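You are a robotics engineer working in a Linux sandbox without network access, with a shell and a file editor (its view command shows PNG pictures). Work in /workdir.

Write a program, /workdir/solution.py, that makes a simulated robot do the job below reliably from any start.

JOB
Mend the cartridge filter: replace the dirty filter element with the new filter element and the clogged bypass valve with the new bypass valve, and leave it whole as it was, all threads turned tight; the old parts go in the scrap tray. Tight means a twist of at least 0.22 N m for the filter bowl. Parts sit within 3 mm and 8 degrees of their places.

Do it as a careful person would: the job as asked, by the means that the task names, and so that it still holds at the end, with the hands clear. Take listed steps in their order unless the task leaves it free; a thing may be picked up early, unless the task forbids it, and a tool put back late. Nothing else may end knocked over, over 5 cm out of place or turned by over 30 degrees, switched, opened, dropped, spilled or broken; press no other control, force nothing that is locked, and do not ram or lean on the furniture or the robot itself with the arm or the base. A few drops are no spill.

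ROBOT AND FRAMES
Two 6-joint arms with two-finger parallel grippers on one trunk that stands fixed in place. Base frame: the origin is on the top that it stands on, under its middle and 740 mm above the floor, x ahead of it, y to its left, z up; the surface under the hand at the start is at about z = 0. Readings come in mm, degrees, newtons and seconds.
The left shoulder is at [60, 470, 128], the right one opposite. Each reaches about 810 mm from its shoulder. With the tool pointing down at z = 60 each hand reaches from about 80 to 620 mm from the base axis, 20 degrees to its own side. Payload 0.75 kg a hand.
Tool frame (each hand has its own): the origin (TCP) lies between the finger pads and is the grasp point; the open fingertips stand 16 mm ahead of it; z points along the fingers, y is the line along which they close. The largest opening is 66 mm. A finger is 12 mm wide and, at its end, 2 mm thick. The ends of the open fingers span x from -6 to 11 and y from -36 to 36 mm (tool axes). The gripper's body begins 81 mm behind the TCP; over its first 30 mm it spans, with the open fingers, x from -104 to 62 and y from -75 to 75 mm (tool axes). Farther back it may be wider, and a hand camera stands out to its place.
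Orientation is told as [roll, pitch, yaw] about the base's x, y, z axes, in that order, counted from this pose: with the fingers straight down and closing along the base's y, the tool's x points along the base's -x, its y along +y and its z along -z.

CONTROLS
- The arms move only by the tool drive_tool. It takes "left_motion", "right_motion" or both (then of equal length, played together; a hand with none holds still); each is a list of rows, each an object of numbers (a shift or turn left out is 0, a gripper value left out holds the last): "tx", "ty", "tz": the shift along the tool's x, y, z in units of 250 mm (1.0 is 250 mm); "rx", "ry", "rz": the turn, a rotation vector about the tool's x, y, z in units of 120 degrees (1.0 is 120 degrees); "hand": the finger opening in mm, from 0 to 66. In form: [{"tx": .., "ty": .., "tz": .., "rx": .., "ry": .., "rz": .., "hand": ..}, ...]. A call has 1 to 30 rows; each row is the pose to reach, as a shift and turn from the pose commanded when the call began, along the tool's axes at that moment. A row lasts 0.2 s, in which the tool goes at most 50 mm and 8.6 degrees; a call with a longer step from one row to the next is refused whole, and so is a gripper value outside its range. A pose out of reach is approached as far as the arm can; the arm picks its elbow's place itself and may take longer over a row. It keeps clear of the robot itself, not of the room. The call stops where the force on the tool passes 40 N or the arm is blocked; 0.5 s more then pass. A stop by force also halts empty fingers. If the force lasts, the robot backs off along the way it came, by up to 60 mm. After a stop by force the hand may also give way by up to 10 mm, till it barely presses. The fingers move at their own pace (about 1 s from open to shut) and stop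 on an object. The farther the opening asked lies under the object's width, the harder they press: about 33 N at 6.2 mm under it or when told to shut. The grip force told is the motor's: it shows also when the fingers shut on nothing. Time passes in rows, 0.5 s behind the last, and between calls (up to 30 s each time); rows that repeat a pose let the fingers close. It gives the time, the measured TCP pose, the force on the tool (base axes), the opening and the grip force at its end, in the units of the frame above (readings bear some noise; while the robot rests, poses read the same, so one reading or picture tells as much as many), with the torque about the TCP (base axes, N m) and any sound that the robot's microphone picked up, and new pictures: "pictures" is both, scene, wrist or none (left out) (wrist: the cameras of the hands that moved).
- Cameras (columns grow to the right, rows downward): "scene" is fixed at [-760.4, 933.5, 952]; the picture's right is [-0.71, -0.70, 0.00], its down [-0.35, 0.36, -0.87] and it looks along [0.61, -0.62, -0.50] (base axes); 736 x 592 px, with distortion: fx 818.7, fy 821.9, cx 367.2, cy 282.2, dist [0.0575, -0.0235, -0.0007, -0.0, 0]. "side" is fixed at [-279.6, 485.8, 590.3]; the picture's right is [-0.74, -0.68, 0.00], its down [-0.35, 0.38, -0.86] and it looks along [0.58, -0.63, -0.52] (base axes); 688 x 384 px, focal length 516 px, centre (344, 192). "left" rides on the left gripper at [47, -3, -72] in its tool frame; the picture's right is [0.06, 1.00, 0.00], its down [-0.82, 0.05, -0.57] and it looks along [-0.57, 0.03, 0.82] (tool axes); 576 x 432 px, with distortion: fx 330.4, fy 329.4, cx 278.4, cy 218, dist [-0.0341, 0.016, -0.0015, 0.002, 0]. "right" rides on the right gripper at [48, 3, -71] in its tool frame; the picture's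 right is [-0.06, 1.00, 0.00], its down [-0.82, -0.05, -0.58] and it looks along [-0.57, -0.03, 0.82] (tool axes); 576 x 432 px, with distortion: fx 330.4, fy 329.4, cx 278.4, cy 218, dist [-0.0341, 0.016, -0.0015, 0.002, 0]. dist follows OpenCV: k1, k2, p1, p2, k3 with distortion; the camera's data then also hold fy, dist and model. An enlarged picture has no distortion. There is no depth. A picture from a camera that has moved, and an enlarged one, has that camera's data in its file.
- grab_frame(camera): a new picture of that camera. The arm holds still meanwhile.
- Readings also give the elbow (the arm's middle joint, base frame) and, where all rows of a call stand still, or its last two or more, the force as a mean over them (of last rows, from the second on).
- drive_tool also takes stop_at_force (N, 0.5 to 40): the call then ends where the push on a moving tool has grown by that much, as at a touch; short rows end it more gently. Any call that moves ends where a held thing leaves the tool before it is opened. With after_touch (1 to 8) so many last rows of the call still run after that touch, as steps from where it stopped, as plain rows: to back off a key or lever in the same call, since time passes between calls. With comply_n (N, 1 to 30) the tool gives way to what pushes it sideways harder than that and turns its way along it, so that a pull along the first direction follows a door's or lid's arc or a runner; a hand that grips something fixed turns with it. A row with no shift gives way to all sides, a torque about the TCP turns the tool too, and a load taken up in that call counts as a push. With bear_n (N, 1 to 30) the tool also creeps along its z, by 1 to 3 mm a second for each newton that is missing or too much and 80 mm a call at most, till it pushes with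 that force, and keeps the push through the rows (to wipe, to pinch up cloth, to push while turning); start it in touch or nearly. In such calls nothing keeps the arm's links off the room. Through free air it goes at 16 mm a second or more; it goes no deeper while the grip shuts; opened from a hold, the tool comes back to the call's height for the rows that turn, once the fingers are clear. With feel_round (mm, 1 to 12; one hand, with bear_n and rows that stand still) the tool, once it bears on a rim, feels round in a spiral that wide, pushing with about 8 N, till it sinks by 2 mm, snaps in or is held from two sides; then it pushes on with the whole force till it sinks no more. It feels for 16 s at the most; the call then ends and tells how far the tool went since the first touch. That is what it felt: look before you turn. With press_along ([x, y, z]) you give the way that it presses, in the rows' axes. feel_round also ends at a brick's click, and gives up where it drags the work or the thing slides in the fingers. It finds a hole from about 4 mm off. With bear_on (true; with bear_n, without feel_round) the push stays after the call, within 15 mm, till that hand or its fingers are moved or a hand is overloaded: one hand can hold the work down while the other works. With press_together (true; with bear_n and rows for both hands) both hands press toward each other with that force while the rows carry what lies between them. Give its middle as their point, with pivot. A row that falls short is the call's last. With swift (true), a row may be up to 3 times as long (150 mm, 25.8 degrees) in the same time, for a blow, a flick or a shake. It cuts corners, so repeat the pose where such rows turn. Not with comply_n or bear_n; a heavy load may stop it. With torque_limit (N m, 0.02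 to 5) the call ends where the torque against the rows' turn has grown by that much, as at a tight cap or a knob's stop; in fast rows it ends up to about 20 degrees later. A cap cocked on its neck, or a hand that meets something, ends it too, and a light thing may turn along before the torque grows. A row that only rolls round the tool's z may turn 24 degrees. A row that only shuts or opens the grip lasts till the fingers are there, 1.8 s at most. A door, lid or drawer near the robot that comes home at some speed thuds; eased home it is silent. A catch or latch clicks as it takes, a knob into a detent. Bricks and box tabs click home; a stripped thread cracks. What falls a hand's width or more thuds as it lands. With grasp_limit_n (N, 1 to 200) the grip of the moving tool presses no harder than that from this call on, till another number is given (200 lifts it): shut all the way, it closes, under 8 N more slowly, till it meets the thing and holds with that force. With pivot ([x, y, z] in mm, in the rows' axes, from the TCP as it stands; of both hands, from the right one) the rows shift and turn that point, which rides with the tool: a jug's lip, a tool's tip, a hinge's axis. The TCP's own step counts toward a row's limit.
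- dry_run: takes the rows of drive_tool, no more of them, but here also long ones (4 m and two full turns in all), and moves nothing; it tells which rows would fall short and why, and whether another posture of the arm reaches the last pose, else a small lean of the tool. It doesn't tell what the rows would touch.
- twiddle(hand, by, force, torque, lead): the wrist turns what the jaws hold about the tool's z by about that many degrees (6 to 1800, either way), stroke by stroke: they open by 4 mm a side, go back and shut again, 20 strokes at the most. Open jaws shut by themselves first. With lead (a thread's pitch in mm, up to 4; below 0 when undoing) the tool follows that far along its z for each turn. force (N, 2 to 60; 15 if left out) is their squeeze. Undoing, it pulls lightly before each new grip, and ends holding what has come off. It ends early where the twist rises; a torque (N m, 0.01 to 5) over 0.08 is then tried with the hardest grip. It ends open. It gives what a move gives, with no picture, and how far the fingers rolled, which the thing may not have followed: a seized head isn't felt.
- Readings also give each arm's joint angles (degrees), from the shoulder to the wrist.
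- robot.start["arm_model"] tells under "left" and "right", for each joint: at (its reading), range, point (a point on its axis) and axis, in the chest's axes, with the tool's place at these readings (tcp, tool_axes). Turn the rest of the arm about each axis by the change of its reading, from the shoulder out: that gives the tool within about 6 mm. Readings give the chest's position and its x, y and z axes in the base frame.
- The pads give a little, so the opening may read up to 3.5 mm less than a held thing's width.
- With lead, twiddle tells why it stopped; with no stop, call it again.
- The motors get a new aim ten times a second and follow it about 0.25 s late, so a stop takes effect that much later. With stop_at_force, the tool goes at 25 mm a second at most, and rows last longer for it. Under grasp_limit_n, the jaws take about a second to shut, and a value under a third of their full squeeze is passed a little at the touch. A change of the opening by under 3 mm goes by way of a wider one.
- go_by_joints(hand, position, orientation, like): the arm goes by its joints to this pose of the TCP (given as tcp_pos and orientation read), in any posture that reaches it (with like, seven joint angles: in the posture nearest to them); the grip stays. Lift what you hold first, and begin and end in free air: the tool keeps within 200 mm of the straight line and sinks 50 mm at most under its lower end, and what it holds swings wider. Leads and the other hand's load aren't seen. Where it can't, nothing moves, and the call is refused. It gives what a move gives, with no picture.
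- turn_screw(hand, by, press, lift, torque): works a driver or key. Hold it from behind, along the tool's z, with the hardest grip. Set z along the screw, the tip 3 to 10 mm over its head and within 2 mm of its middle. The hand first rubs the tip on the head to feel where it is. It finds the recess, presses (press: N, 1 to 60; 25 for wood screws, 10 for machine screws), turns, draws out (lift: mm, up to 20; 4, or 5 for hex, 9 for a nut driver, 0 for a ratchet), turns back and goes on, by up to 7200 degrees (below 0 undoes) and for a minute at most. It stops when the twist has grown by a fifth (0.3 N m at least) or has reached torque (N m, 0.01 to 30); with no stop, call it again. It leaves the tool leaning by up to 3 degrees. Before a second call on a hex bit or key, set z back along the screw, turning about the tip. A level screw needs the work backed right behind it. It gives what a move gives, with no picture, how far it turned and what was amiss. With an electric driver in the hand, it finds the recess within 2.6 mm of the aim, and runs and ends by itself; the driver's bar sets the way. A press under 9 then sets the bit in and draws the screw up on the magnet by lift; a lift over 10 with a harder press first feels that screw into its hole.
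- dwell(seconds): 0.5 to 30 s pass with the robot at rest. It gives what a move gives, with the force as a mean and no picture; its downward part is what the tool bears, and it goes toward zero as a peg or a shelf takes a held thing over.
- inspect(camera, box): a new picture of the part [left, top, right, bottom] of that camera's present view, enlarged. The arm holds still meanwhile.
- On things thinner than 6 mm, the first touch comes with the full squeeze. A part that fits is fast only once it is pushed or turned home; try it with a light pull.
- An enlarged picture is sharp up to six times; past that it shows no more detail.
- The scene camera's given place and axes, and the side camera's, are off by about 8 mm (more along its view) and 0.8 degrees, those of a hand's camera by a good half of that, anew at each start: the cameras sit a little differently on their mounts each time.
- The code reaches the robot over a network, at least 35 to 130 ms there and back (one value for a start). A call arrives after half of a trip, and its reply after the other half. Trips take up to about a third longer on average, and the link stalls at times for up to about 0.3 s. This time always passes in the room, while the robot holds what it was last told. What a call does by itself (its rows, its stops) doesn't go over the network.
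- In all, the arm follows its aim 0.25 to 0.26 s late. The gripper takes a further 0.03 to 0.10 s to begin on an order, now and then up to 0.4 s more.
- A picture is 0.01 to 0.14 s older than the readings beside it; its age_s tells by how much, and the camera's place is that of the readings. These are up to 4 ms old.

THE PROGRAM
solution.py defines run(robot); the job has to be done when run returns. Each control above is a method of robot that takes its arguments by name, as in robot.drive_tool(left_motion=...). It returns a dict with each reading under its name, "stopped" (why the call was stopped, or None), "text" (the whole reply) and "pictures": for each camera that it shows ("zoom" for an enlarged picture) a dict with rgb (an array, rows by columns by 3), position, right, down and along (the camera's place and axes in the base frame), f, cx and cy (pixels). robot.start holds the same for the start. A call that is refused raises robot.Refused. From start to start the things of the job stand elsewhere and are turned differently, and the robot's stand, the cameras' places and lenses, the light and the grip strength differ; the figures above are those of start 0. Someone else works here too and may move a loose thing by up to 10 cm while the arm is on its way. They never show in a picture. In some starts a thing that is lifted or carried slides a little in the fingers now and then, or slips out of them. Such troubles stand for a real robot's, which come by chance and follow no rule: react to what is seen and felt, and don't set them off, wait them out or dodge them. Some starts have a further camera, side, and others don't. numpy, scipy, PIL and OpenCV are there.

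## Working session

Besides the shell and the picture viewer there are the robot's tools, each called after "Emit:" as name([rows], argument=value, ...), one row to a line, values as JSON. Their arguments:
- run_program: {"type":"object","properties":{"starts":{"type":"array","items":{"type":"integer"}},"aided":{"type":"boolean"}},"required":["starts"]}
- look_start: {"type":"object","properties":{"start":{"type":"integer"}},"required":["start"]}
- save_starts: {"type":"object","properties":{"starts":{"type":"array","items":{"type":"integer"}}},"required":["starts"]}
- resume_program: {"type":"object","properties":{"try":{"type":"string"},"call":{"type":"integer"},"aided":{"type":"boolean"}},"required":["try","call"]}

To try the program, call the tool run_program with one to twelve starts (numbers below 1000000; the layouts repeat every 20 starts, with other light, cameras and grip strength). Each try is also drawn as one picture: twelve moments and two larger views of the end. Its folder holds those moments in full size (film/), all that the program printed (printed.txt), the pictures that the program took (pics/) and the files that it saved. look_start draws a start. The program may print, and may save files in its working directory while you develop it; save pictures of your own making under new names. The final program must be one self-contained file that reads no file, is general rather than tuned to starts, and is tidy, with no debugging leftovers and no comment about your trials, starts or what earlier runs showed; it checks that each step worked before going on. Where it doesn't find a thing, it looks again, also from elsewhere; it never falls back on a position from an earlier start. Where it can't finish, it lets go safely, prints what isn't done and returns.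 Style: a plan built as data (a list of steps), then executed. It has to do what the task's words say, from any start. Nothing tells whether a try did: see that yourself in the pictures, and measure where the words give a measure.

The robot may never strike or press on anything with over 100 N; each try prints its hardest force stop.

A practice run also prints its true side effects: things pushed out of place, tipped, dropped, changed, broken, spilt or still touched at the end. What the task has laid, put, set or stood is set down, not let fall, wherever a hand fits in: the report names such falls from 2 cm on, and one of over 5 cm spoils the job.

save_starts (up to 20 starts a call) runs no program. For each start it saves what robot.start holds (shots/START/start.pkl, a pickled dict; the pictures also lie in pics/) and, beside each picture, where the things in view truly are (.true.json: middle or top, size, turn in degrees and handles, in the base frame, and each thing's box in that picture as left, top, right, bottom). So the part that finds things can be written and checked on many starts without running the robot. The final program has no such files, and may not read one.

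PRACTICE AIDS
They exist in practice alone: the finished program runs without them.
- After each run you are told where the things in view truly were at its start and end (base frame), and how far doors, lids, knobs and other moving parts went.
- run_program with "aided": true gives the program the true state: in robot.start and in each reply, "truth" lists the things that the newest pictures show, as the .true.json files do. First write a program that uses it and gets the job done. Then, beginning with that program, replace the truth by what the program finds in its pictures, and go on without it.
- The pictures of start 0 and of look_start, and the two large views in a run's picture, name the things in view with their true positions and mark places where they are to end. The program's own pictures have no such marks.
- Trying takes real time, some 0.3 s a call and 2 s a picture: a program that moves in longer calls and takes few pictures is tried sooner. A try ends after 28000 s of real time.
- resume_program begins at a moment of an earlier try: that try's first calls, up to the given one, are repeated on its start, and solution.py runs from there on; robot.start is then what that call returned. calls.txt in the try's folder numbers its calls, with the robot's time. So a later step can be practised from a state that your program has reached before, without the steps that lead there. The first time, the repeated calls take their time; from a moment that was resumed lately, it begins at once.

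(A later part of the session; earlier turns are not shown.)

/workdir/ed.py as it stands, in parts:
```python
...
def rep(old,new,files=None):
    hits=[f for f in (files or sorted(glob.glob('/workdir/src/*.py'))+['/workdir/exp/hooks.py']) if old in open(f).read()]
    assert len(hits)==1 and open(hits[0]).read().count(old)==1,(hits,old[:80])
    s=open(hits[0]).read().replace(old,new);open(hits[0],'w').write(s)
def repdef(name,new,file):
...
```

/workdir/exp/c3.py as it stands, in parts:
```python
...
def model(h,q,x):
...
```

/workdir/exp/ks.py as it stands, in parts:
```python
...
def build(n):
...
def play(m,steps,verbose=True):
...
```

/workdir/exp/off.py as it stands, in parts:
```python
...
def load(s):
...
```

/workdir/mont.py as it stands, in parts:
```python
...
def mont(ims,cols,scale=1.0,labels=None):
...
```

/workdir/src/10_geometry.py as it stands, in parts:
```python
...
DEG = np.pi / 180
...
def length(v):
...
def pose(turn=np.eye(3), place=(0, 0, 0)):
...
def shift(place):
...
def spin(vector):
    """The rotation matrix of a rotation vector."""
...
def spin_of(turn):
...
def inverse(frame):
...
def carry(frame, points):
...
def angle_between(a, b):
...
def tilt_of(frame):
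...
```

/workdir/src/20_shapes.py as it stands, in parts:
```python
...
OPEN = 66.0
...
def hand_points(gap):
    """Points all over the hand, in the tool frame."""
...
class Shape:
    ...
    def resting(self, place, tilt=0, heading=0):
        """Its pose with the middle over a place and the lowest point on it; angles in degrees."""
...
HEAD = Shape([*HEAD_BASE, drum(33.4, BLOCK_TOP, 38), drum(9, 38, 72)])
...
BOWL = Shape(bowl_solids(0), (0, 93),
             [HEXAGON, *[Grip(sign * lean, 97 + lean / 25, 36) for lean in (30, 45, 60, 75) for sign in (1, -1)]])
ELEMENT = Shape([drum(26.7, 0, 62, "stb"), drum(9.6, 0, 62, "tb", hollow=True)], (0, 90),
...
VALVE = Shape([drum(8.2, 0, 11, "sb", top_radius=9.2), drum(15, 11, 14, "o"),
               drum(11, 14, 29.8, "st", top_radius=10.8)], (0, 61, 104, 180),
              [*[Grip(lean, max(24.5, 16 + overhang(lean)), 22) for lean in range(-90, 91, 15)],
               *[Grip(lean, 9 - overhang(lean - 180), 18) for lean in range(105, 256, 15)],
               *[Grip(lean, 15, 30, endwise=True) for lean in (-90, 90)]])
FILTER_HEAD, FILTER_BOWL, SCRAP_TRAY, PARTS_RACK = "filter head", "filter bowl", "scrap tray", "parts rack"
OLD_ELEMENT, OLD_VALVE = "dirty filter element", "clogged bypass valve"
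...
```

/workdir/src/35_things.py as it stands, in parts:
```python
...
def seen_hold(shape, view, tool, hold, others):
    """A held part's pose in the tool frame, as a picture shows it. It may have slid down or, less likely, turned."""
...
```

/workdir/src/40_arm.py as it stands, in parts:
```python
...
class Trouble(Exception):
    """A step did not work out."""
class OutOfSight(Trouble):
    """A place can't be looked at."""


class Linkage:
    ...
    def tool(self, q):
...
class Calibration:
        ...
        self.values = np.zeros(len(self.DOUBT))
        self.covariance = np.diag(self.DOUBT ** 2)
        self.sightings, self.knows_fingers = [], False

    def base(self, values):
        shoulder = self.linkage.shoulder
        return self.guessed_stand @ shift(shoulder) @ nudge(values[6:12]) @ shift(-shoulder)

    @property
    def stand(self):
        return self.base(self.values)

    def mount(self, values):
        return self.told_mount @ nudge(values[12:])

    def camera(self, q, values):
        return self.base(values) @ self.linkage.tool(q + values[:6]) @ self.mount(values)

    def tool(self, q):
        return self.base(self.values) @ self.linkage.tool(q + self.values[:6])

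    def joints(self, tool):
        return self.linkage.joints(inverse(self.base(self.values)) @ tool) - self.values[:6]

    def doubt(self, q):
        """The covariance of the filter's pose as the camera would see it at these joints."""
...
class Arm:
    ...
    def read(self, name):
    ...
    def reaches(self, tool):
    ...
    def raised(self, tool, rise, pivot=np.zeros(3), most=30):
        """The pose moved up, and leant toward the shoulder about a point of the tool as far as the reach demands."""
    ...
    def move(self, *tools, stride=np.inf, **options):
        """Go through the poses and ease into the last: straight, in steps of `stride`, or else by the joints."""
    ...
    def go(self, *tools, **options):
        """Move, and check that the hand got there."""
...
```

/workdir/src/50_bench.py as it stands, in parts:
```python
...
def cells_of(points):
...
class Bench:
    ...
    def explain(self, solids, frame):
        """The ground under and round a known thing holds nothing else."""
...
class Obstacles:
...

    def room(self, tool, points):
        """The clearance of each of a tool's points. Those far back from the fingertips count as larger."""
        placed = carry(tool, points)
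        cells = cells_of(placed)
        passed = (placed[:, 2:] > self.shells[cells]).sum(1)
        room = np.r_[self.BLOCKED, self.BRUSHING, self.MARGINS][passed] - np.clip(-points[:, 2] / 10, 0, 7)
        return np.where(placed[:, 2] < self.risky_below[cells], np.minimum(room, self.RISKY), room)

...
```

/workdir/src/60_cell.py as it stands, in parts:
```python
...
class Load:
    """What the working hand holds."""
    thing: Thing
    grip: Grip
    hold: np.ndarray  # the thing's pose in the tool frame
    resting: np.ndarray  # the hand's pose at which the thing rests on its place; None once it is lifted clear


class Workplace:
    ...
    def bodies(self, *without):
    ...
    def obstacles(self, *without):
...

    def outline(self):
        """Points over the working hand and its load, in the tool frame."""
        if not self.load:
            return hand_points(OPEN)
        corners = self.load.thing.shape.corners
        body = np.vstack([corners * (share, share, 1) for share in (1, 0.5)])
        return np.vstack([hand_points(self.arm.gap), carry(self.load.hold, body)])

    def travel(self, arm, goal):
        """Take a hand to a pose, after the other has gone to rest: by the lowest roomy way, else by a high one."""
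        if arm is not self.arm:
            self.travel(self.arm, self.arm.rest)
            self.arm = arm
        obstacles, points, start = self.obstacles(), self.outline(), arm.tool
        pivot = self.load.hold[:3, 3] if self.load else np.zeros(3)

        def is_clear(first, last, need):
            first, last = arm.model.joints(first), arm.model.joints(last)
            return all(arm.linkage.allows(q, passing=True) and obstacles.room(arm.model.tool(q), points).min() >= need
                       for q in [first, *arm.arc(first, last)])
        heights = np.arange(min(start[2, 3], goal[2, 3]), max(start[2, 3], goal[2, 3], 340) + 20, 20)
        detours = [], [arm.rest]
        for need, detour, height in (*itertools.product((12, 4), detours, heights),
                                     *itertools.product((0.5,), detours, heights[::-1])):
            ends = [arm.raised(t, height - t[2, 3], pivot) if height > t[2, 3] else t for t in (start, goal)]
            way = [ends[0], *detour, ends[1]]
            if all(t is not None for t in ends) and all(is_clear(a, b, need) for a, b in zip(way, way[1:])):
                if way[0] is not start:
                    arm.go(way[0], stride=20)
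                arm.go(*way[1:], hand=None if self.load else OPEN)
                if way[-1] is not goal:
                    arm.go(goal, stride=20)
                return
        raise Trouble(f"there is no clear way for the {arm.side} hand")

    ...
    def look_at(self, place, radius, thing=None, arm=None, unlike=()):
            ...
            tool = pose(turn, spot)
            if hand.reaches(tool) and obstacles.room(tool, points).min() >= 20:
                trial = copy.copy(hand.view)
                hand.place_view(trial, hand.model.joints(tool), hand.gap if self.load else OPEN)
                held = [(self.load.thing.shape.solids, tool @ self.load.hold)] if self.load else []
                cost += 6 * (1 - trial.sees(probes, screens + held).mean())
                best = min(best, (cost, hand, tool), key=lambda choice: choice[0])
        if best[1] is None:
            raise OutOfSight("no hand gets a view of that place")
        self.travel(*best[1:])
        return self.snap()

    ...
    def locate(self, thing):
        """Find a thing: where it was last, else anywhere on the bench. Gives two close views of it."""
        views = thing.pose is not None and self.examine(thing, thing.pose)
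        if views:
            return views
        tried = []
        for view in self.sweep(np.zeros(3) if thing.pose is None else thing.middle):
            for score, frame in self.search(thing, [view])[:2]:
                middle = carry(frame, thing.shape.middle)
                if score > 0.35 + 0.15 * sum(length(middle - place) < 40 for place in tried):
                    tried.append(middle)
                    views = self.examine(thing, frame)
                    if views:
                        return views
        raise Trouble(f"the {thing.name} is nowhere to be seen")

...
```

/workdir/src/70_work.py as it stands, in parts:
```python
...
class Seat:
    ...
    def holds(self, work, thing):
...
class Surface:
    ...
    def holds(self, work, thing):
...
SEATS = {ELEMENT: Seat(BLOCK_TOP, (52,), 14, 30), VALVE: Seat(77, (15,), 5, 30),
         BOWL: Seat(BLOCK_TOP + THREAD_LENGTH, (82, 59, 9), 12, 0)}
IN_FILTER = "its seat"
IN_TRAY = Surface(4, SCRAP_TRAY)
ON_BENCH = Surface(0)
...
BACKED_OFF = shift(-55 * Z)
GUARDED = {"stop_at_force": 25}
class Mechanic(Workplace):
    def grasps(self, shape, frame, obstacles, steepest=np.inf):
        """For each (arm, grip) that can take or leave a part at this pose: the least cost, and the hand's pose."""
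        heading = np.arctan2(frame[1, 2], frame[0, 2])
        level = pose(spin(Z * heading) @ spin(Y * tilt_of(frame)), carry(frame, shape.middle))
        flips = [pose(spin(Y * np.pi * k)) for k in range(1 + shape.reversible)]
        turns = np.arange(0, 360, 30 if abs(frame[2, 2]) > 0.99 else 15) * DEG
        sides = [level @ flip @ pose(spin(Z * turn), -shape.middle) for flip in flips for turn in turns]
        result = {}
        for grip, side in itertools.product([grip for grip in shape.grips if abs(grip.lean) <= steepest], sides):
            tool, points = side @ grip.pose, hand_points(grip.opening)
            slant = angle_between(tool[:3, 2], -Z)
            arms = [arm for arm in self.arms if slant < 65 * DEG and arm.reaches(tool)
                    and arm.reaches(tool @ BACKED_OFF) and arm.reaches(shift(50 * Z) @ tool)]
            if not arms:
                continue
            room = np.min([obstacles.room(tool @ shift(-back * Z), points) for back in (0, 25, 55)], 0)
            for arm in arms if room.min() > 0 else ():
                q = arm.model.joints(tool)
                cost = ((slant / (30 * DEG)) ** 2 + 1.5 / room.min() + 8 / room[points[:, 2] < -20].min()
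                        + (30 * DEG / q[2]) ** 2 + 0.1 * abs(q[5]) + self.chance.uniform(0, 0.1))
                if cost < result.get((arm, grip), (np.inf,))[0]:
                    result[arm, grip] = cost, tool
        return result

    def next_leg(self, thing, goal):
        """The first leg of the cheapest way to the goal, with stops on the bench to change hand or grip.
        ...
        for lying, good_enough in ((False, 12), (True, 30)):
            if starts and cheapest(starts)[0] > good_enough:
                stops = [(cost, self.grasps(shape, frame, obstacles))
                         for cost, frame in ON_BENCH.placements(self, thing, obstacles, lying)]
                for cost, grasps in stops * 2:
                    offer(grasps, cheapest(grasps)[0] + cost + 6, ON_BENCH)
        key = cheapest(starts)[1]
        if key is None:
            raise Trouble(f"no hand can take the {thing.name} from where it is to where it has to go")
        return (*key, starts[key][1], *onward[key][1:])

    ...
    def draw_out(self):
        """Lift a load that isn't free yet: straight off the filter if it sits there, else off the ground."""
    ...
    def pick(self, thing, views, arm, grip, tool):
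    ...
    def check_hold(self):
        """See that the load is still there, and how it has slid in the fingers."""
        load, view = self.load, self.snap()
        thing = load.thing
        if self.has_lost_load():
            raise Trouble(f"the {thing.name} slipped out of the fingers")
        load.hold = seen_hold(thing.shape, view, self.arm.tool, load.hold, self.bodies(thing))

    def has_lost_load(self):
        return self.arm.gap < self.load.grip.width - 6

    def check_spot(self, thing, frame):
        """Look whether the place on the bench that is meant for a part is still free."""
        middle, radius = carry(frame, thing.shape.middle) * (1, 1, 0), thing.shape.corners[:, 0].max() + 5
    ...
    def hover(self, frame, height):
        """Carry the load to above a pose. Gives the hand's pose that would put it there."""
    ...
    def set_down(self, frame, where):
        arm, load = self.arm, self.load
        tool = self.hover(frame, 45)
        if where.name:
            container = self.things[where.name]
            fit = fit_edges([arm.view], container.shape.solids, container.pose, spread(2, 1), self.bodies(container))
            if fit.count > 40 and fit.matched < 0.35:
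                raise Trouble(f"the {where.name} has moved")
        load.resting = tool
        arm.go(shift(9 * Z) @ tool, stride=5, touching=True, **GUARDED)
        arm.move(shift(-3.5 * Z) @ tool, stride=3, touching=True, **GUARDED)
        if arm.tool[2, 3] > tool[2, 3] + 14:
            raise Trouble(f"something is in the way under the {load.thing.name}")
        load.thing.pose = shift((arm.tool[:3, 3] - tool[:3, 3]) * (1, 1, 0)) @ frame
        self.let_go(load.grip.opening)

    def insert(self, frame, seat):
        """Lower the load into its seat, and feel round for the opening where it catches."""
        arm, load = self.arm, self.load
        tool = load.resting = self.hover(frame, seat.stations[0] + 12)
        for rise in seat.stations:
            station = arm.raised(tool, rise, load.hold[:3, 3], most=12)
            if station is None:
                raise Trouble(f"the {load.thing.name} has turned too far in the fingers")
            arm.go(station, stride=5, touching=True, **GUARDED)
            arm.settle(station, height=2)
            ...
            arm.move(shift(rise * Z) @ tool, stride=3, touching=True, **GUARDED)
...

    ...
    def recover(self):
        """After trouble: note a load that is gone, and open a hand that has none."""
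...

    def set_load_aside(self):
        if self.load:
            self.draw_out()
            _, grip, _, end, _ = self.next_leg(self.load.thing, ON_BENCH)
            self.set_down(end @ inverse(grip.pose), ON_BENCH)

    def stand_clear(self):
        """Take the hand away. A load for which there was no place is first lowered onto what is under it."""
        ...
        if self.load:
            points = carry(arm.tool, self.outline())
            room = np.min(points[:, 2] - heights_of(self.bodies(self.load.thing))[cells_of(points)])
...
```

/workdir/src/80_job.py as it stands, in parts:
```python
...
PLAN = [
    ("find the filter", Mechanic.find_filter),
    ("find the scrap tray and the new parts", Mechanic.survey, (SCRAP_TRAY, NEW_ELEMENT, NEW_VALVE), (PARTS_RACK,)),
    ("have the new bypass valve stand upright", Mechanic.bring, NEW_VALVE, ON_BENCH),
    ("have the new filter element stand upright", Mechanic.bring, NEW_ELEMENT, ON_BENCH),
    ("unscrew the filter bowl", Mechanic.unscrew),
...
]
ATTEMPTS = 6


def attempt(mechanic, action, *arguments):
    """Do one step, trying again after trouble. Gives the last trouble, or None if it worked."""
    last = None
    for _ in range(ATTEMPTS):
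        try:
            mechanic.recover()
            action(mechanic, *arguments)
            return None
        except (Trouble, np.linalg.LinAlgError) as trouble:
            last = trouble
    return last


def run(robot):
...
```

```bash
cd /workdir; cat exp/rp.py; cat > exp/show.py <<'E'
import pickle,sys,cv2,numpy as np
sys.path.insert(0,'/workdir')
from mont import mont
L=pickle.load(open(sys.argv[1]+'/log.pkl','rb'));ims=[];lab=[]
for rng in sys.argv[2:]:
  a,b=map(int,rng.split('-'))
  for i in range(a,b+1):
    c,k,r=L[i]
    if c=='drive_tool':
        s='left' if 'left_motion' in k else 'right'
        print(i,r['time'],s,len(k[s+'_motion']),r[s+'_tcp_pos'],r[s+'_orientation'],r[s+'_wrist_force'],r[s+'_finger_gap'],r[s+'_grip_force'])
    for n,p in r['pictures'].items(): ims.append(cv2.resize(cv2.imdecode(p['rgb'],1),(576,432)));lab.append(f'{i} {n}')
cv2.imwrite('v/m.png',mont(ims,3,0.72,lab))
E
python3 exp/show.py runs/042_start5045 230-250 384-393
```

```text
# replay a logged run offline: exec(open('exp/rp.py').read()); m=replay('runs/014_start0', upto)
import glob,pickle,sys,time,os
REPLAY=True
def _src(d,own):
    if own: return open(d+'/solution.py').read()
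    return ''.join(open(f).read() for f in sorted(glob.glob('src/*.py'))+['exp/dev.py','exp/hooks.py'])
class End(BaseException): pass
class Fake:
    class Refused(Exception): pass
    def __init__(s,d,upto):
        s.L=pickle.load(open(d+'/log.pkl','rb'));s.i=0;s.upto=min(upto,len(s.L)-1);s.start=s.un(s.L[0][2])
    def un(s,r):
        import cv2
        r=dict(r);r['pictures']={c:{k:(v if k!='rgb' else cv2.imdecode(v,1)[...,::-1]) for k,v in p.items()} for c,p in r['pictures'].items()};return r
    def __getattr__(s,n):
        def f(**k):
            s.i+=1
            if s.i>s.upto: raise End()
            if s.L[s.i][0]!=n: print('diverged at',s.i);raise End()
            return s.un(s.L[s.i][2])
        return f
VIEWS={}
def prepare(d,own=True):
    exec(compile(_src(d,own),'sol','exec'),globals())
    _wrap(Workplace,'snap',None,lambda r,m:VIEWS.__setitem__(len(_LOG)-1,r))
def replay(d,upto=10**6):
    try: run(Fake(d,upto))
    except End: pass
    return _M[0]
def crop(v,P,half,size=170,img=None):
    c=v.project(P);h=v.f*half/length(P-v.eye);k=size/2/h
    return cv2.warpAffine(v.rgb if img is None else img,np.array([[k,0,size/2-k*c[0]],[0,k,size/2-k*c[1]]]),(size,size),flags=cv2.INTER_CUBIC)
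def over(v,solids,frame,P,half,size=300,others=(),gain=1):
    c=v.project(P);h=v.f*half/length(P-v.eye);k=size/2/h;im=crop(v,P,half,size)
    if gain!=1: im=(255*(im/255.)**(1/gain)).astype(np.uint8)
    pts,nm=v.edges_of(solids,frame,others)
    if len(pts):
        px=v.project(carry(frame,pts));q,cl=v.nearest_edges(px,nm,2)
        for p,e,c_ in zip(px,q,cl):
            ok=abs(((p-e)**2).sum())<1 and c_>0.05
            cv2.circle(im,tuple(((p-c)*k+size/2).round().astype(int).tolist()),1,(0,255,255) if ok else (255,0,0),-1)
    return im
def sheet(T,n,name='v/m.png'):
    T=list(T)+[T[0]*0]*(-len(T)%n);cv2.imwrite(name,np.vstack([np.hstack(T[i:i+n]) for i in range(0,len(T),n)])[...,::-1])
231 585.2 left 11 [163.8, 46.1, 153.6] [14.7, -4.0, 51.4] [-2.3, 8.2, -1.7] 65.5 0.0
233 589.1 left 14 [372.9, 15.5, 94.1] [-11.7, 12.2, -1.2] [-4.1, 4.4, -0.5] 65.5 0.0
234 590.5 left 4 [374.7, 14.1, 76.2] [-12.0, 11.9, -1.7] [-0.6, 0.2, 2.2] 65.5 0.1
236 593.0 left 5 [368.3, 9.8, 54.4] [-12.5, 11.9, -2.0] [0.5, -0.7, 2.4] 46.8 0.0
237 595.7 left 10 [359.9, 3.7, 22.0] [-12.2, 12.0, -2.1] [1.7, -2.4, 2.2] 46.8 0.1
238 597.1 left 4 [359.6, 3.8, 21.5] [-12.1, 12.1, -1.9] [-2.4, 3.9, 0.5] 46.8 0.0
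239 597.9 left 1 [359.5, 3.7, 23.7] [-12.1, 12.2, -2.1] [-6.6, 7.1, 0.1] 46.8 0.0
240 603.6 left 1 [359.6, 3.7, 23.7] [-12.1, 12.2, -1.9] [2.2, -2.6, 3.2] 33.9 33.1
241 605.6 left 7 [359.4, 5.9, 42.4] [-11.1, 12.6, -1.8] [2.6, -2.3, -5.1] 32.0 32.8
242 612.1 left 18 [358.6, 5.6, 330.6] [-33.7, -2.2, -4.0] [-6.9, 8.3, -9.7] 32.0 33.0
243 618.4 left 28 [139.5, 104.1, 347.3] [31.6, 0.2, -134.0] [0.2, -6.7, 2.3] 32.0 33.4
244 622.4 left 17 [143.7, 106.7, 73.3] [31.1, 0.1, -136.2] [-0.2, -0.7, 0.0] 32.0 33.1
246 627.1 left 10 [136.8, 104.5, 40.9] [30.7, 0.3, -137.9] [-0.5, -1.2, 1.7] 32.0 33.2
247 629.4 left 8 [137.4, 104.0, 29.2] [31.0, 0.4, -138.7] [0.0, -1.2, 6.8] 32.0 32.7
248 630.4 left 1 [137.5, 103.7, 29.5] [31.1, 0.5, -138.9] [0.1, -1.4, -2.2] 32.0 32.7
249 631.4 left 1 [137.3, 103.3, 29.8] [31.2, 0.6, -139.2] [-0.2, -2.0, -0.6] 47.2 0.0
250 633.9 left 9 [118.5, 121.0, 80.5] [31.9, 0.7, -139.7] [0.2, -2.5, -2.1] 47.2 0.1
384 972.5 right 5 [175.1, -282.2, 84.8] [-0.7, -0.1, 60.8] [-0.1, -0.4, 2.7] 65.9 0.1
385 973.9 right 4 [174.8, -283.4, 85.6] [-0.6, -0.3, 60.9] [1.7, 2.2, -1.7] 65.9 0.1
386 976.7 right 10 [173.7, -282.3, 52.0] [-0.5, 0.3, 61.1] [0.4, 0.6, 1.2] 65.9 0.1
387 978.1 right 4 [175.2, -282.6, 53.4] [-0.3, -0.2, 61.4] [1.2, 4.1, 0.3] 65.9 0.0
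388 979.5 right 4 [174.2, -282.7, 50.6] [-0.7, 0.2, 61.3] [0.0, 0.0, 0.9] 65.9 0.0
389 980.4 right 1 [174.1, -282.7, 50.5] [-0.6, 0.2, 61.4] [0.8, 1.3, -0.8] 65.9 0.1
390 981.9 right 1 [173.8, -282.6, 50.7] [-0.7, 0.2, 61.4] [0.4, 1.9, -0.4] 52.6 32.9
391 983.9 right 7 [173.2, -284.8, 77.8] [-0.8, 0.5, 61.4] [0.2, 0.0, -4.4] 52.6 33.4
392 988.0 right 17 [313.4, -62.2, 141.7] [-0.5, 0.2, 61.5] [-5.7, -7.6, -2.5] 52.6 32.2
```

View /workdir/v/m.png

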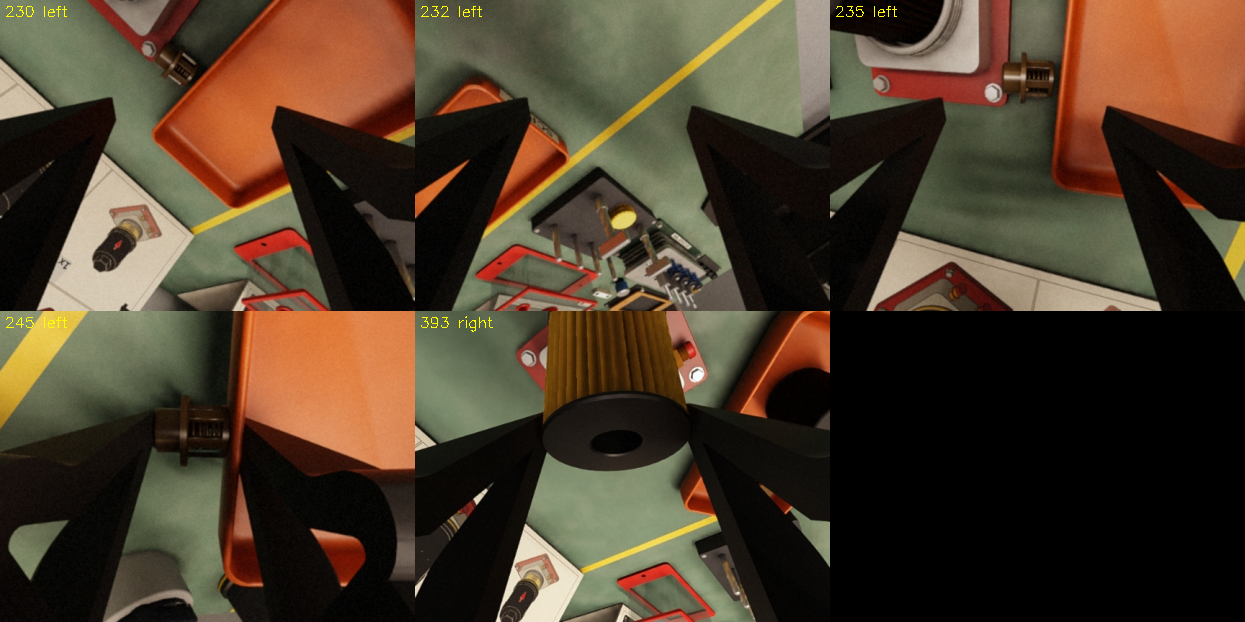

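```bash
cd /workdir; export OMP_NUM_THREADS=1; (timeout 500 python3 exp/x5.py runs/042_start5042 436 > /tmp/a.txt 2>&1 &) ; time timeout 500 python3 exp/x5.py runs/042_start5049 155; cat exp/ks.py; python3 mont.py v/m.png 2 0.85 runs/042_start5042/film/11*.png runs/042_start5049/film/11*.png runs/042_start5042/map.png runs/042_start5049/map.png
```

```text
# kinematic stand-in: ideal robot and ideal vision on a saved state
import glob,pickle,sys,time
exec(compile(''.join(open(f).read() for f in sorted(glob.glob('src/*.py'))),'sol','exec'))
np.set_printoptions(precision=0,suppress=True,linewidth=200)
def ps(T): return f'{T[:3,3]} z{T[:3,2]*57.3} x{T[:3,0]*57.3}'
class Ideal:
    class Refused(Exception): pass
    def __init__(s,st): s.start=st
def build(n):
    D=pickle.load(open(f'st/{n}.pkl','rb'));m=Mechanic(Ideal(D['start']));m.arm.link.reading.update(D['reading'])
    for k,p in D['poses'].items(): m.things[k].pose=p
    m.bench.votes=D['votes'].astype(int);m.arm=m.arms[SIDES.index(D['side'])]
    for a,(v,s) in zip(m.arms,D['cal']): a.model.values,a.model.guessed_stand=v,s;a.aim=a.q
    return m
def idealise(m,verbose=True):
    G=globals();worst={}
    def drive(a,aims,hand=None,**o):
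        R=a.link.reading
        if hand is not None: R[f'{a.side}_finger_gap']=max(hand,m.w) if hand==0 else hand
        for q in aims:
            q=q+a.sag(q)
            if not a.linkage.allows(q,True): worst['range '+sys._getframe(4).f_code.co_name]=(q/DEG).round()
        a.aim=aims[-1]
        t=a.linkage.tool(getattr(a,'goal',None) if getattr(a,'goal',None) is not None else aims[-1]+a.sag(aims[-1]));a.goal=None
        R[f'{a.side}_tcp_pos']=t[:3,3];R[f'{a.side}_orientation']=Rotation.from_matrix(t[:3,:3]@POINTING_DOWN).as_euler('xyz',degrees=True)
    Arm.drive=drive
    if not hasattr(Arm,'_f'): Arm._f=Arm.follow;Mechanic._n=Mechanic.next_leg
    def follow(a,path,**o): a.goal=path[-1];return a._f(path,**o)
    Arm.follow=follow
    def snap(s):
        v=copy.copy(s.arm.view);s.arm.place_view(v,s.arm.q);return v
    Workplace.snap=snap;Workplace.settled=lambda s,t,v,f,g:f
    G['refine']=lambda t,v,f,o:(1,f);G['likeness']=lambda *a:1;G['fit_edges']=lambda v,s,f,*a:Fit(f,1)
    Mechanic.check_hold=lambda s:None
    def spot(s,t,f): s.look_at(carry(f,t.shape.middle)*(1,1,0),60)
    Mechanic.check_spot=spot
    def pinch(s,t,g): m.w=g[2]-1.5;s.arm.grip(0)
    Mechanic.pinch=pinch
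    def nl(s,t,g):
        t0=time.time();r=s._n(t,g);f=r[3]@inverse(r[1].pose)
        sl=lambda T:round(angle_between(T[:3,2],-Z)/DEG) if T is not None else '-'
        if verbose or abs(r[1][0])>30 or (r[4] is ON_BENCH and t.shape is not BOWL): print('  ',t.name,r[0].side,r[1][0],'slant',sl(r[2]),sl(r[3]),'to',f[:3,3],'tilt',round(tilt_of(f)/DEG),f'{time.time()-t0:.0f}s')
        return r
    Mechanic.next_leg=nl
    return worst
def play(m,steps,verbose=True):
    w=idealise(m,verbose)
    for words,act,*a in steps:
        try: act(m,*a)
        except Trouble as e:
            import traceback;print('  FAIL',words,e,[f.name for f in traceback.extract_tb(e.__traceback__)]);break
    if w: print('  ',w)
real	1m8.544s
user	1m6.104s
sys	0m0.834s
```

View /workdir/v/m.png

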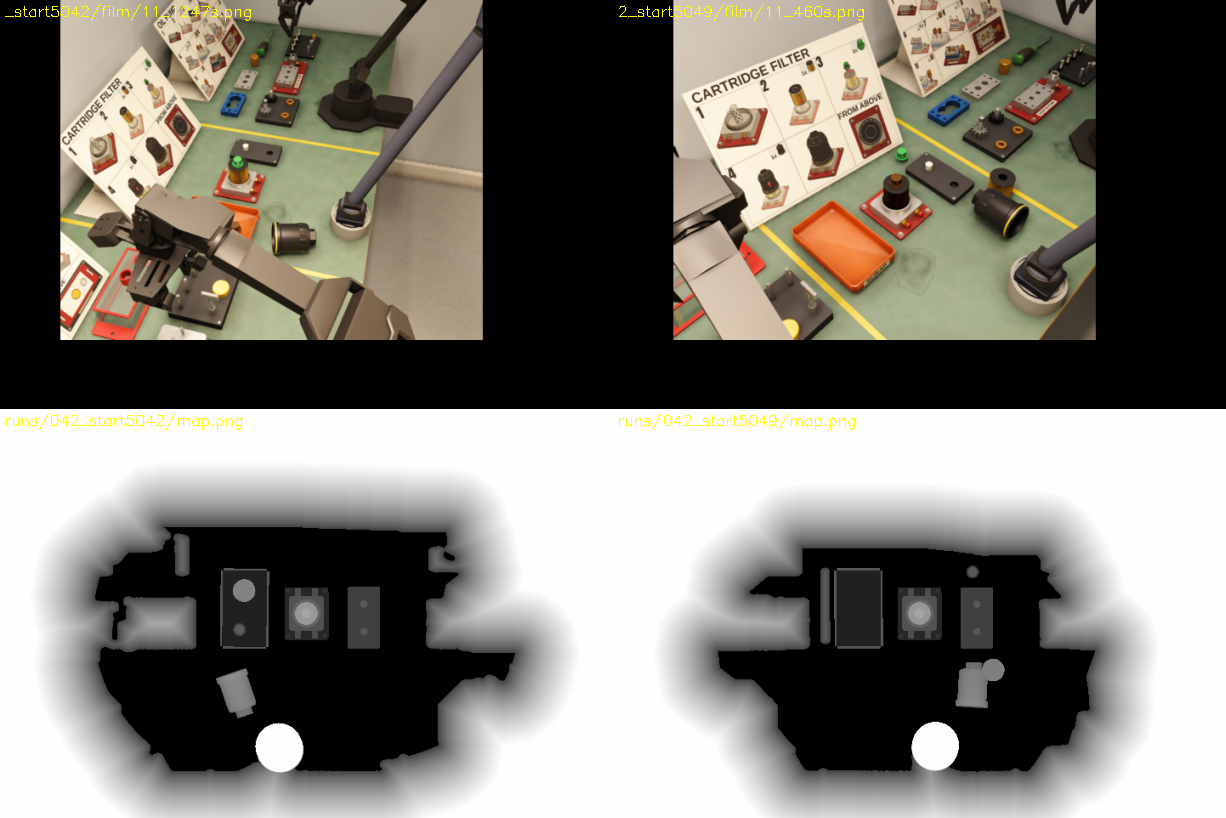

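```bash
cd /workdir; export OMP_NUM_THREADS=1; (timeout 550 python3 exp/x5.py runs/042_start5045 230 > /tmp/b.txt 2>&1 &) ; cat > /tmp/e3.py <<'E'
import sys,glob;sys.path.insert(0,'/workdir')
from ed import *
for f in glob.glob('/workdir/src/*.py'):
    s=open(f).read().replace('OutOfSight','OutOfReach');open(f,'w').write(s)
rep('''    """A place can't be looked at."""
''','''    """No hand can get where it would have to be."""


class Missing(Trouble):
    """A thing was not found anywhere on the bench."""
''')
rep('raise Trouble(f"there is no clear way','raise OutOfReach(f"there is no clear way')
rep('raise Trouble(f"no hand can take','raise OutOfReach(f"no hand can take')
rep('raise Trouble(f"the {thing.name} is nowhere','raise Missing(f"the {thing.name} is nowhere')
rep("length(middle - place) < 40 for place in tried","length(middle - place) < 20 + thing.shape.radius for place in tried")
# A
rep('''    def outline(self):
        """Points over the working hand and its load, in the tool frame."""''','''    def outline(self, slide=15):
        """Points over the working hand and its load, also where the load may slide to, in the tool frame."""''')
rep('''        body = np.vstack([corners * (share, share, 1) for share in (1, 0.5)])
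        return np.vstack([hand_points(self.arm.gap), carry(self.load.hold, body)])''','''        body = carry(self.load.hold, np.vstack([corners * (share, share, 1) for share in (1, 0.5)]))
        return np.vstack([hand_points(self.arm.gap), body, body - slide * self.arm.tool[2, :3]])''')
rep("self.hover(frame, seat.stations[0] + 12)","self.hover(frame, seat.stations[0] + 18)")
rep("carry(arm.tool, self.outline())","carry(arm.tool, self.outline(slide=0))")
# B
rep('''None once it is lifted clear
''','''None once it is lifted clear
    is_askew: bool = False  # it has to be set down and taken anew
''')
rep('''        load.hold = seen_hold(thing.shape, view, self.arm.tool, load.hold, self.bodies(thing))
''','''        load.hold = seen_hold(thing.shape, view, self.arm.tool, load.hold, self.bodies(thing))
        turns = {grip: length(spin_of((load.hold @ grip.pose)[:3, :3])) for grip in thing.shape.grips
                 if grip.width == load.grip.width}
        if turns[load.grip] > 12 * DEG and not load.is_askew:
            load.grip, load.is_askew = min(turns, key=turns.get), True
            raise Trouble(f"the {thing.name} has turned in the fingers")
''')
rep('''        arm.go(shift(9 * Z) @ tool, stride=5, touching=True, **GUARDED)
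        arm.move(shift(-3.5 * Z) @ tool, stride=3, touching=True, **GUARDED)
        if arm.tool[2, 3] > tool[2, 3] + 14:
''','''        for rise, stride in ((9, 5), (-3.5, 3)):
            stopped = arm.move(shift(rise * Z) @ tool, stride=stride, touching=True, **GUARDED)
            if stopped or arm.tool[2, 3] > tool[2, 3] + rise + 8:
                break
        if length(arm.tool[:3, 3] - tool[:3, 3]) > (35 if load.is_askew else 17):
''')
rep('''        for rise in seat.stations:
            station = arm.raised(tool, rise, load.hold[:3, 3], most=12)
            if station is None:
                raise Trouble(f"the {load.thing.name} has turned too far in the fingers")
''','''        load.is_askew = True  # should it not go in, the pressing may have turned it
        for rise in seat.stations:
            station = arm.raised(tool, rise, load.hold[:3, 3], most=12)
            if station is None:
                raise Trouble(f"the {load.thing.name} can't be lined up as it lies in the fingers")
''')
# C
rep('''    @property
    def opening(self):
        return min(OPEN, 1.55 * self.width)
''','''    @property
    def opening(self):
        return min(OPEN, 1.55 * self.width)

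    @property
    def closing(self):
        """Points that the fingertips pass as they shut, in the tool frame."""
        gaps = np.arange(self.width, self.opening - 4, 2)
        return np.array([(3, side * gap / 2, 14) for gap in gaps for side in (1, -1)])
''')
rep('''            if not arms:
                continue
''','''            if not arms or obstacles.encloses(carry(tool, grip.closing)):
                continue
''')
rep('''    def room(self, tool, points):''','''    def encloses(self, points):
        return bool(np.any(points[:, 2] < self.heights[cells_of(points)]))

    def room(self, tool, points):''')
# D
rep("for lean in (30, 45, 60, 75) for sign","for lean in range(30, 91, 15) for sign")
# E
repdef('bring','''
    def make_leg(self, thing, views, goal):
        """Carry a part to its goal or to a stop on the way. It is held already, or else seen in the views."""
        arm, grip, start, end, where = self.next_leg(thing, goal)
        frame = end @ inverse(grip.pose)
        if where is ON_BENCH:
            self.check_spot(thing, frame)
        if not self.load:
            self.pick(thing, views, arm, grip, start)
            self.draw_out()
        (self.insert if isinstance(where, Seat) else self.set_down)(frame, where)

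    def set_load_aside(self):
        if self.load:
            self.draw_out()
            self.make_leg(self.load.thing, None, ON_BENCH)

    def make_room(self, thing):
        """Move away those of the job's parts that wait on the bench right beside this one."""
        for other in self.things.values():
            if (other is not thing and other.shape.round and other.pose is not None
                    and length(other.middle - thing.middle) < other.shape.radius + thing.shape.radius
                    and ON_BENCH.holds(self, other) and not IN_TRAY.holds(self, other)):
                self.make_leg(other, self.locate(other), ON_BENCH)

    def bring(self, name, goal):
        """Take a part to its goal, and see that it is there. One that has fallen into the tray is set down anew."""
        thing = self.things[name]
        goal = SEATS[thing.shape] if goal is IN_FILTER else goal
        if self.load and (self.load.is_askew or self.load.thing is not thing):
            self.set_load_aside()
        for _ in range(6):
            self.draw_out()
            if goal is IN_TRAY:
                self.locate(self.things[goal.name])
            views = None if self.load else self.locate(thing)
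            if views and goal.holds(self, thing) and not (thing.has_fallen and goal is IN_TRAY):
                return
            thing.has_fallen = False
            try:
                self.make_leg(thing, views, goal)
            except OutOfReach:
                if not self.load:
                    self.make_room(thing)
                raise
        raise Trouble(f"the {name} doesn't stay where it is put")
''','70')
rep('''    def set_load_aside(self):
        if self.load:
            self.draw_out()
            _, grip, _, end, _ = self.next_leg(self.load.thing, ON_BENCH)
            self.set_down(end @ inverse(grip.pose), ON_BENCH)

''','')
# F
rep("ATTEMPTS = 6\n","ATTEMPTS, SEARCHES = 8, 2\n")
repdef('attempt','''
def attempt(mechanic, action, *arguments):
    """Do one step, trying again after trouble. Gives the last trouble, or None if it worked."""
    troubles = []
    while len(troubles) < ATTEMPTS and sum(isinstance(trouble, Missing) for trouble in troubles) < SEARCHES:
        try:
            mechanic.recover()
            action(mechanic, *arguments)
            return None
        except (Trouble, np.linalg.LinAlgError) as trouble:
            troubles.append(trouble)
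    return troubles[-1]
''','80')
E
python3 /tmp/e3.py; cat src/*.py > /tmp/s.py; python3 -c "import ast;ast.parse(open('/tmp/s.py').read())"
# how far did loads turn in earlier logged runs?
grep -h " hold " runs/02[0-9]*/dbg.txt runs/03*/dbg.txt runs/04*/dbg.txt | python3 -c "
import sys,re,numpy as np
A=np.array([[float(x) for x in re.findall(r'-?\d+\.?\d*',l.split('hold')[1])[:6]] for l in sys.stdin]);print(len(A));print(np.sort(abs(A[:,4]))[-25:]);print(np.sort(A[:,2])[:25])"
sleep 100; ls -la st/5042.pkl st/5045.pkl st/5049.pkl; cat /tmp/a.txt /tmp/b.txt
```

```text
510
[ 1.2  1.2  1.2  1.3  1.3  1.3  1.4  1.5  1.5  1.5  1.5  1.6  1.7  2.2
  3.3  4.2  4.2  4.6  5.   7.8  8.1  8.8 20.  27.6 28.2]
[-19.  -13.3 -12.7 -11.3 -11.2 -10.9  -9.8  -8.6  -8.5  -6.9  -6.6  -6.4
  -5.9  -5.1  -4.9  -4.3  -3.8  -2.9  -2.7  -2.6  -2.5  -2.4  -2.2  -1.8
  -1.8]
-rw-r--r-- 1 agent agent 4299246 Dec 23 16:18 st/5049.pklls: cannot access 'st/5042.pkl': No such file or directory
ls: cannot access 'st/5045.pkl': No such file or directory
```

```bash
cd /workdir; export OMP_NUM_THREADS=1; python3 - <<'E'
import sys;sys.path.insert(0,'/workdir')
from ed import *
rep('''        if turns[load.grip] > 12 * DEG and not load.is_askew:
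            load.grip, load.is_askew = min(turns, key=turns.get), True
''','''        nearest = min(turns, key=turns.get)
        if turns[load.grip] > 12 * DEG and (nearest != load.grip or not load.is_askew):
            load.grip, load.is_askew = nearest, True
''')
E
sleep 60; ls -la st/5042.pkl st/5045.pkl st/5049.pkl; cat /tmp/a.txt /tmp/b.txt
cat > /tmp/t.py <<'E'
exec(open('exp/ks.py').read())
for n,steps in ((5049,[PLAN[5]]),(5042,[PLAN[10]]),(5045,[PLAN[6]])):
    m=build(n);print(n)
    m.things[FILTER_HEAD].shape=HEAD
    if n==5045: m.things[OLD_VALVE].pose=VALVE.resting(np.array([42.1,67.4,0]),104,90)
    for k in range(2): play(m,steps)
E
time python3 /tmp/t.py
```

```text
-rw-r--r-- 1 agent agent 4296931 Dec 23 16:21 st/5045.pkl
-rw-r--r-- 1 agent agent 4299246 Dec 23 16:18 st/5049.pkl
5049
   new filter element right 0 slant 0 0 to [-170. -308.    0.] tilt 0 1s
  FAIL stand the filter bowl on the bench no hand can take the filter bowl from where it is to where it has to go ['play', 'bring', 'make_leg', 'nl', 'next_leg']
   filter bowl right -60 slant 34 60 to [-180.   94.    0.] tilt 0 1sls: cannot access 'st/5042.pkl': No such file or directory
Traceback (most recent call last):
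  File "/tmp/t.py", line 3, in <module>
    m=build(n);print(n)
  File "<string>", line 10, in build
FileNotFoundError: [Errno 2] No such file or directory: 'st/5042.pkl'

real	0m7.952s
user	0m7.289s
sys	0m0.369s
```

```bash
cd /workdir; export OMP_NUM_THREADS=1; ps aux | grep x5 | head -3; cat > /tmp/t.py <<'E'
exec(open('exp/ks.py').read())
m=build(5045);m.things[FILTER_HEAD].shape=HEAD
m.things[OLD_VALVE].pose=VALVE.resting(np.array([42.1,67.4,0]),104,90);m.bench.explain(VALVE.solids,m.things[OLD_VALVE].pose)
play(m,[PLAN[6]])
m=build(5045);m.things[FILTER_HEAD].shape=HEAD;m.things[OLD_VALVE].pose=shift(77*Z)
m.things[FILTER_BOWL].pose=BOWL.resting(np.array([-190.8,160.4,0]),93,199);m.bench.explain(BOWL.solids,m.things[FILTER_BOWL].pose)
play(m,[PLAN[10]])
E
time python3 /tmp/t.py
```

```text
agent    10270  0.0  0.0   7696  3236 ?        S    16:17   0:00 timeout 500 python3 exp/x5.py runs/042_start5042 436
agent    10348  0.0  0.0   4320  2620 ?        S    16:22   0:00 grep x5
  FAIL put the clogged bypass valve in the scrap tray no hand can take the clogged bypass valve from where it is to where it has to go ['play', 'bring', 'make_leg', 'nl', 'next_leg']
  FAIL put the filter bowl back no hand can take the filter bowl from where it is to where it has to go ['play', 'bring', 'make_leg', 'nl', 'next_leg']
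real	0m4.844s
user	0m4.618s
sys	0m0.179s
```

```bash
cd /workdir; export OMP_NUM_THREADS=1; cat > /tmp/t.py <<'E'
exec(open('exp/ks.py').read())
np.set_printoptions(precision=1)
def why(m,th):
    shape,frame=th.shape,th.pose;ob=m.obstacles(th)
    print({(a.side,g.lean,g.width):round(c,1) for (a,g),(c,_) in m.grasps(shape,frame,ob).items()})
    heading = np.arctan2(frame[1, 2], frame[0, 2])
    level = pose(spin(Z * heading) @ spin(Y * tilt_of(frame)), carry(frame, shape.middle))
    for g in shape.grips:
      for turn in np.arange(0,360,15):
        tool=level@pose(spin(Z*turn*DEG),-shape.middle)@g.pose;sl=angle_between(tool[:3,2],-Z)/DEG
        if sl>(50 if turn%90==0 else 25 if shape is VALVE else 50): continue
        P=hand_points(g.opening);room=np.min([ob.room(tool @ shift(-back * Z), P) for back in (0, 25, 55)], 0)
        print(g.lean,g.width,turn,round(sl),[a.side for a in m.arms if a.reaches(tool) and a.reaches(tool@BACKED_OFF)],ob.encloses(carry(tool,g.closing)),room.min().round(1),P[room.argmin()],carry(tool,P[room.argmin()]))
m=build(5045);m.things[FILTER_HEAD].shape=HEAD
th=m.things[OLD_VALVE];th.pose=VALVE.resting(np.array([42.1,67.4,0]),104,90);m.bench.explain(VALVE.solids,th.pose);why(m,th)
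m=build(5045);m.things[FILTER_HEAD].shape=HEAD;m.things[OLD_VALVE].pose=shift(77*Z);print(m.arm.model.stand[:3,3])
th=m.things[FILTER_BOWL];th.pose=BOWL.resting(np.array([-190.8,160.4,0]),93,199);m.bench.explain(BOWL.solids,th.pose);why(m,th)
E
time python3 /tmp/t.py
```

```text
{}
-90 22 0 14 [] False -5.1 [ -7.  -25.1  -1.3] [67.2 89.2 19.5]
-90 22 15 20 ['left'] False -5.5 [ -8.3 -26.6  -5.3] [71.5 89.7 15.9]
-90 22 345 20 [] False -5.1 [ -7.  -25.1  -1.3] [63.7 90.7 25.4]
-75 22 0 29 ['left'] False -5.1 [ -7.  -25.1  -1.3] [67.2 89.  17. ]
-60 22 0 44 ['left'] False -5.1 [ -7.  -25.1  -1.3] [67.2 90.8 13.5]
60 22 180 44 ['left'] False -3.4 [ 25.  57. -34.] [ 99.1 123.8  26.3]
75 22 180 29 ['left'] False -0.5 [12.9 18.7 -5.3] [60.8 94.  18.7]
90 22 165 20 ['left'] False -5.1 [12.  18.4 -1.3] [57.2 91.  23.6]
90 22 180 14 ['left'] False -5.1 [12.  18.4 -1.3] [60.5 89.9 19.3]
90 22 195 20 ['left'] False -5.5 [12.9 18.7 -5.3] [63.8 90.4 17.8]
105 18 165 15 ['left'] False -5.6 [-23. -35. -57.] [-6.6 25.3 72.8]
105 18 180 1 ['left'] False -4.7 [-23. -54. -57.] [-11.8  28.   83.5]
105 18 195 15 [] False -1.7 [-23. -54. -57.] [ 4.9 30.9 95.1]
120 18 165 21 [] False -12.0 [-23. -35. -80.] [-8.5  1.9 86.1]
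120 18 180 16 ['right'] False -10.7 [-23. -54. -57.] [-11.8  11.   74.9]
120 18 195 21 ['right'] False -10.7 [-23. -54. -57.] [ 1.7 14.  87. ]
135 18 180 31 ['right'] False -12.0 [-23. -54. -80.] [-11.8 -14.4  82.1]
150 18 180 46 ['right'] False -12.0 [-11. -54. -80.] [-11.8 -19.9  71.3]
210 18 0 46 ['right'] False -12.0 [  1.  35. -80.] [ 7.2 -9.3 79.3]
225 18 0 31 ['right'] False -12.0 [ 25.  35. -80.] [  7.2 -11.2  81.3]
240 18 0 16 ['right'] False -10.7 [ 25.  35. -57.] [ 7.2 14.9 74. ]
240 18 15 21 ['right'] False -10.7 [ 25.  54. -57.] [ 1.7 17.9 86. ]
240 18 345 21 ['right'] False -12.0 [ 25.  35. -80.] [-8.5  5.8 85.1]
255 18 0 1 ['right'] False -5.7 [ 63.  16. -67.] [26.1 -6.5 91.9]
255 18 15 15 [] False -1.7 [ 25.  54. -57.] [ 4.9 34.5 94.2]
255 18 345 15 ['right'] False -11.7 [ 37.  16. -67.] [10.1 17.9 86.2]
-90 30 0 14 ['left'] True -3.4 [ 25.  -63.2 -34. ] [18.1 17.5 75.2]
-90 30 15 20 ['left'] True 0.0 [-2.  23.3 14.7] [44.5 89.5  6.3]
-90 30 345 20 ['left'] True -8.4 [ 13.  -63.2 -34. ] [18.3 16.4 70.7]
90 30 165 20 ['left'] True -8.4 [-23.   63.2 -34. ] [ 6.8 15.6 67.6]
90 30 180 14 ['left'] True -3.4 [-23.   63.2 -34. ] [18.1 17.5 75.2]
90 30 195 20 ['left'] True -0.1 [ 12.  -24.6  -1.3] [56.5 94.  19. ]
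[-304.7   64.6    1.6]
{}
45 36 165 50 ['left', 'right'] False -12.0 [-23.   29.9 -80. ] [-285.3  136.5  115.9]
45 36 180 48 ['left', 'right'] False -12.0 [-23.  -67.9 -80. ] [-260.2   64.7  110.9]
45 36 195 50 ['right'] False -12.0 [-23.  -67.9 -80. ] [-268.5   86.2  125.7]
-45 36 0 48 ['left', 'right'] False -12.0 [-23.   29.9 -80. ] [-303.    90.2   75.2]
-45 36 15 50 ['left', 'right'] False -12.0 [-23.   29.9 -80. ] [-307.5  102.3   81.4]
-45 36 345 50 ['left', 'right'] False -12.0 [-23.   29.9 -80. ] [-299.    80.    65.9]
60 36 150 44 ['right'] False -12.0 [-23.   29.9 -80. ] [-256.4  118.1  124.2]
60 36 165 36 ['left', 'right'] False -12.0 [  1.   29.9 -80. ] [-284.5  137.6  113.2]
60 36 180 33 ['left', 'right'] False -12.0 [-23.  -67.9 -80. ] [-240.3   71.6  121.2]
60 36 195 36 ['right'] False -12.0 [-23.  -67.9 -80. ] [-249.2   95.3  135.7]
60 36 210 44 [] False -12.0 [  1.  -67.9 -80. ] [-276.   109.6  131.7]
-60 36 0 33 ['left', 'right'] False -12.0 [-23.   29.9 -80. ] [-290.7   94.4   95. ]
-60 36 15 36 ['left', 'right'] False -12.0 [-23.   29.9 -80. ] [-296.8  111.2  100.6]
-60 36 30 44 ['left'] False -12.0 [-23.   48.9 -80. ] [-298.   113.1  110.8]
-60 36 330 44 ['left', 'right'] False -12.0 [-23.   29.9 -80. ] [-280.2   67.8   71.4]
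-60 36 345 36 ['left', 'right'] False -12.0 [-23.   29.9 -80. ] [-285.    79.6   85.1]
75 36 135 48 [] False -12.0 [  1.   29.9 -80. ] [-249.    98.4  114.1]
75 36 150 35 ['left', 'right'] False -12.0 [  1.   29.9 -80. ] [-256.7  119.6  121.5]
75 36 165 23 ['left', 'right'] False -12.0 [  1.  -48.9 -80. ] [-238.7   70.4  102.5]
75 36 180 18 ['left', 'right'] False -12.0 [  1.  -67.9 -80. ] [-240.    71.6  118.1]
75 36 195 23 [] False -12.0 [  1.  -67.9 -80. ] [-248.7   94.6  132.7]
75 36 210 35 [] False -12.0 [ 25.  -67.9 -80. ] [-278.7  110.1  133.9]
75 36 225 48 [] False -3.0 [  46.   46. -240.] [-407.7  291.3  156.9]
-75 36 0 18 ['left', 'right'] False -12.0 [-23.   29.9 -80. ] [-274.   100.1  110.7]
-75 36 15 23 ['left'] False -12.0 [-23.   48.9 -80. ] [-275.5  103.1  120.6]
-75 36 30 35 ['left'] False -12.0 [-23.   67.9 -80. ] [-278.7  110.1  133.9]
-75 36 45 48 ['left'] False -12.0 [-105.  -28. -164.] [-417.6  207.7  104.6]
-75 36 315 48 [] False -12.0 [-23.   29.9 -80. ] [-256.3   55.9   66.2]
-75 36 330 35 ['left', 'right'] False -12.0 [-23.   29.9 -80. ] [-261.    66.7   85.1]
-75 36 345 23 ['left', 'right'] False -12.0 [-23.   29.9 -80. ] [-267.1   81.8  100.2]
90 36 135 45 ['right'] False -12.0 [ 37. -16. -80.] [-249.1   61.8   83.1]
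90 36 150 30 ['left', 'right'] False -12.0 [ 37. -16. -93.] [-253.5   70.2  111.8]
90 36 165 15 ['left', 'right'] False -12.0 [ 37. -16. -93.] [-261.7   91.7  125.8]
90 36 180 3 ['left', 'right'] False -12.0 [ 50. -16. -93.] [-282.8  111.8  132.7]
90 36 195 15 ['left'] False -12.0 [  33.  -75. -117.] [-260.9   94.1  172.7]
90 36 210 30 [] False -3.0 [ 33. -75. -81.] [-266.1  113.4  147. ]
90 36 225 45 [] False 2.0 [ 63.   0. -93.] [-322.3  191.4  102.2]
-90 36 0 3 ['left', 'right'] False -12.0 [ -33.   30. -117.] [-265.3  103.   157.5]
-90 36 15 15 ['left'] False -12.0 [-33.  60. -99.] [-265.   103.1  151.3]
-90 36 30 30 ['left'] False -6.0 [-33.  75. -81.] [-268.   112.7  146.9]
-90 36 45 45 [] False 1.0 [-105.  -28.  -96.] [-370.1  198.1   82.2]
-90 36 315 45 [] False -12.0 [ -33.  -75. -117.] [-264.1   97.   173.6]
-90 36 330 30 ['left', 'right'] False -12.0 [ -33.  -75. -117.] [-276.7  132.9  178.1]
-90 36 345 15 ['left', 'right'] False -12.0 [ -33.  -15. -117.] [-269.1  114.3  157.1]
real	0m1.747s
user	0m1.565s
sys	0m0.111s
```

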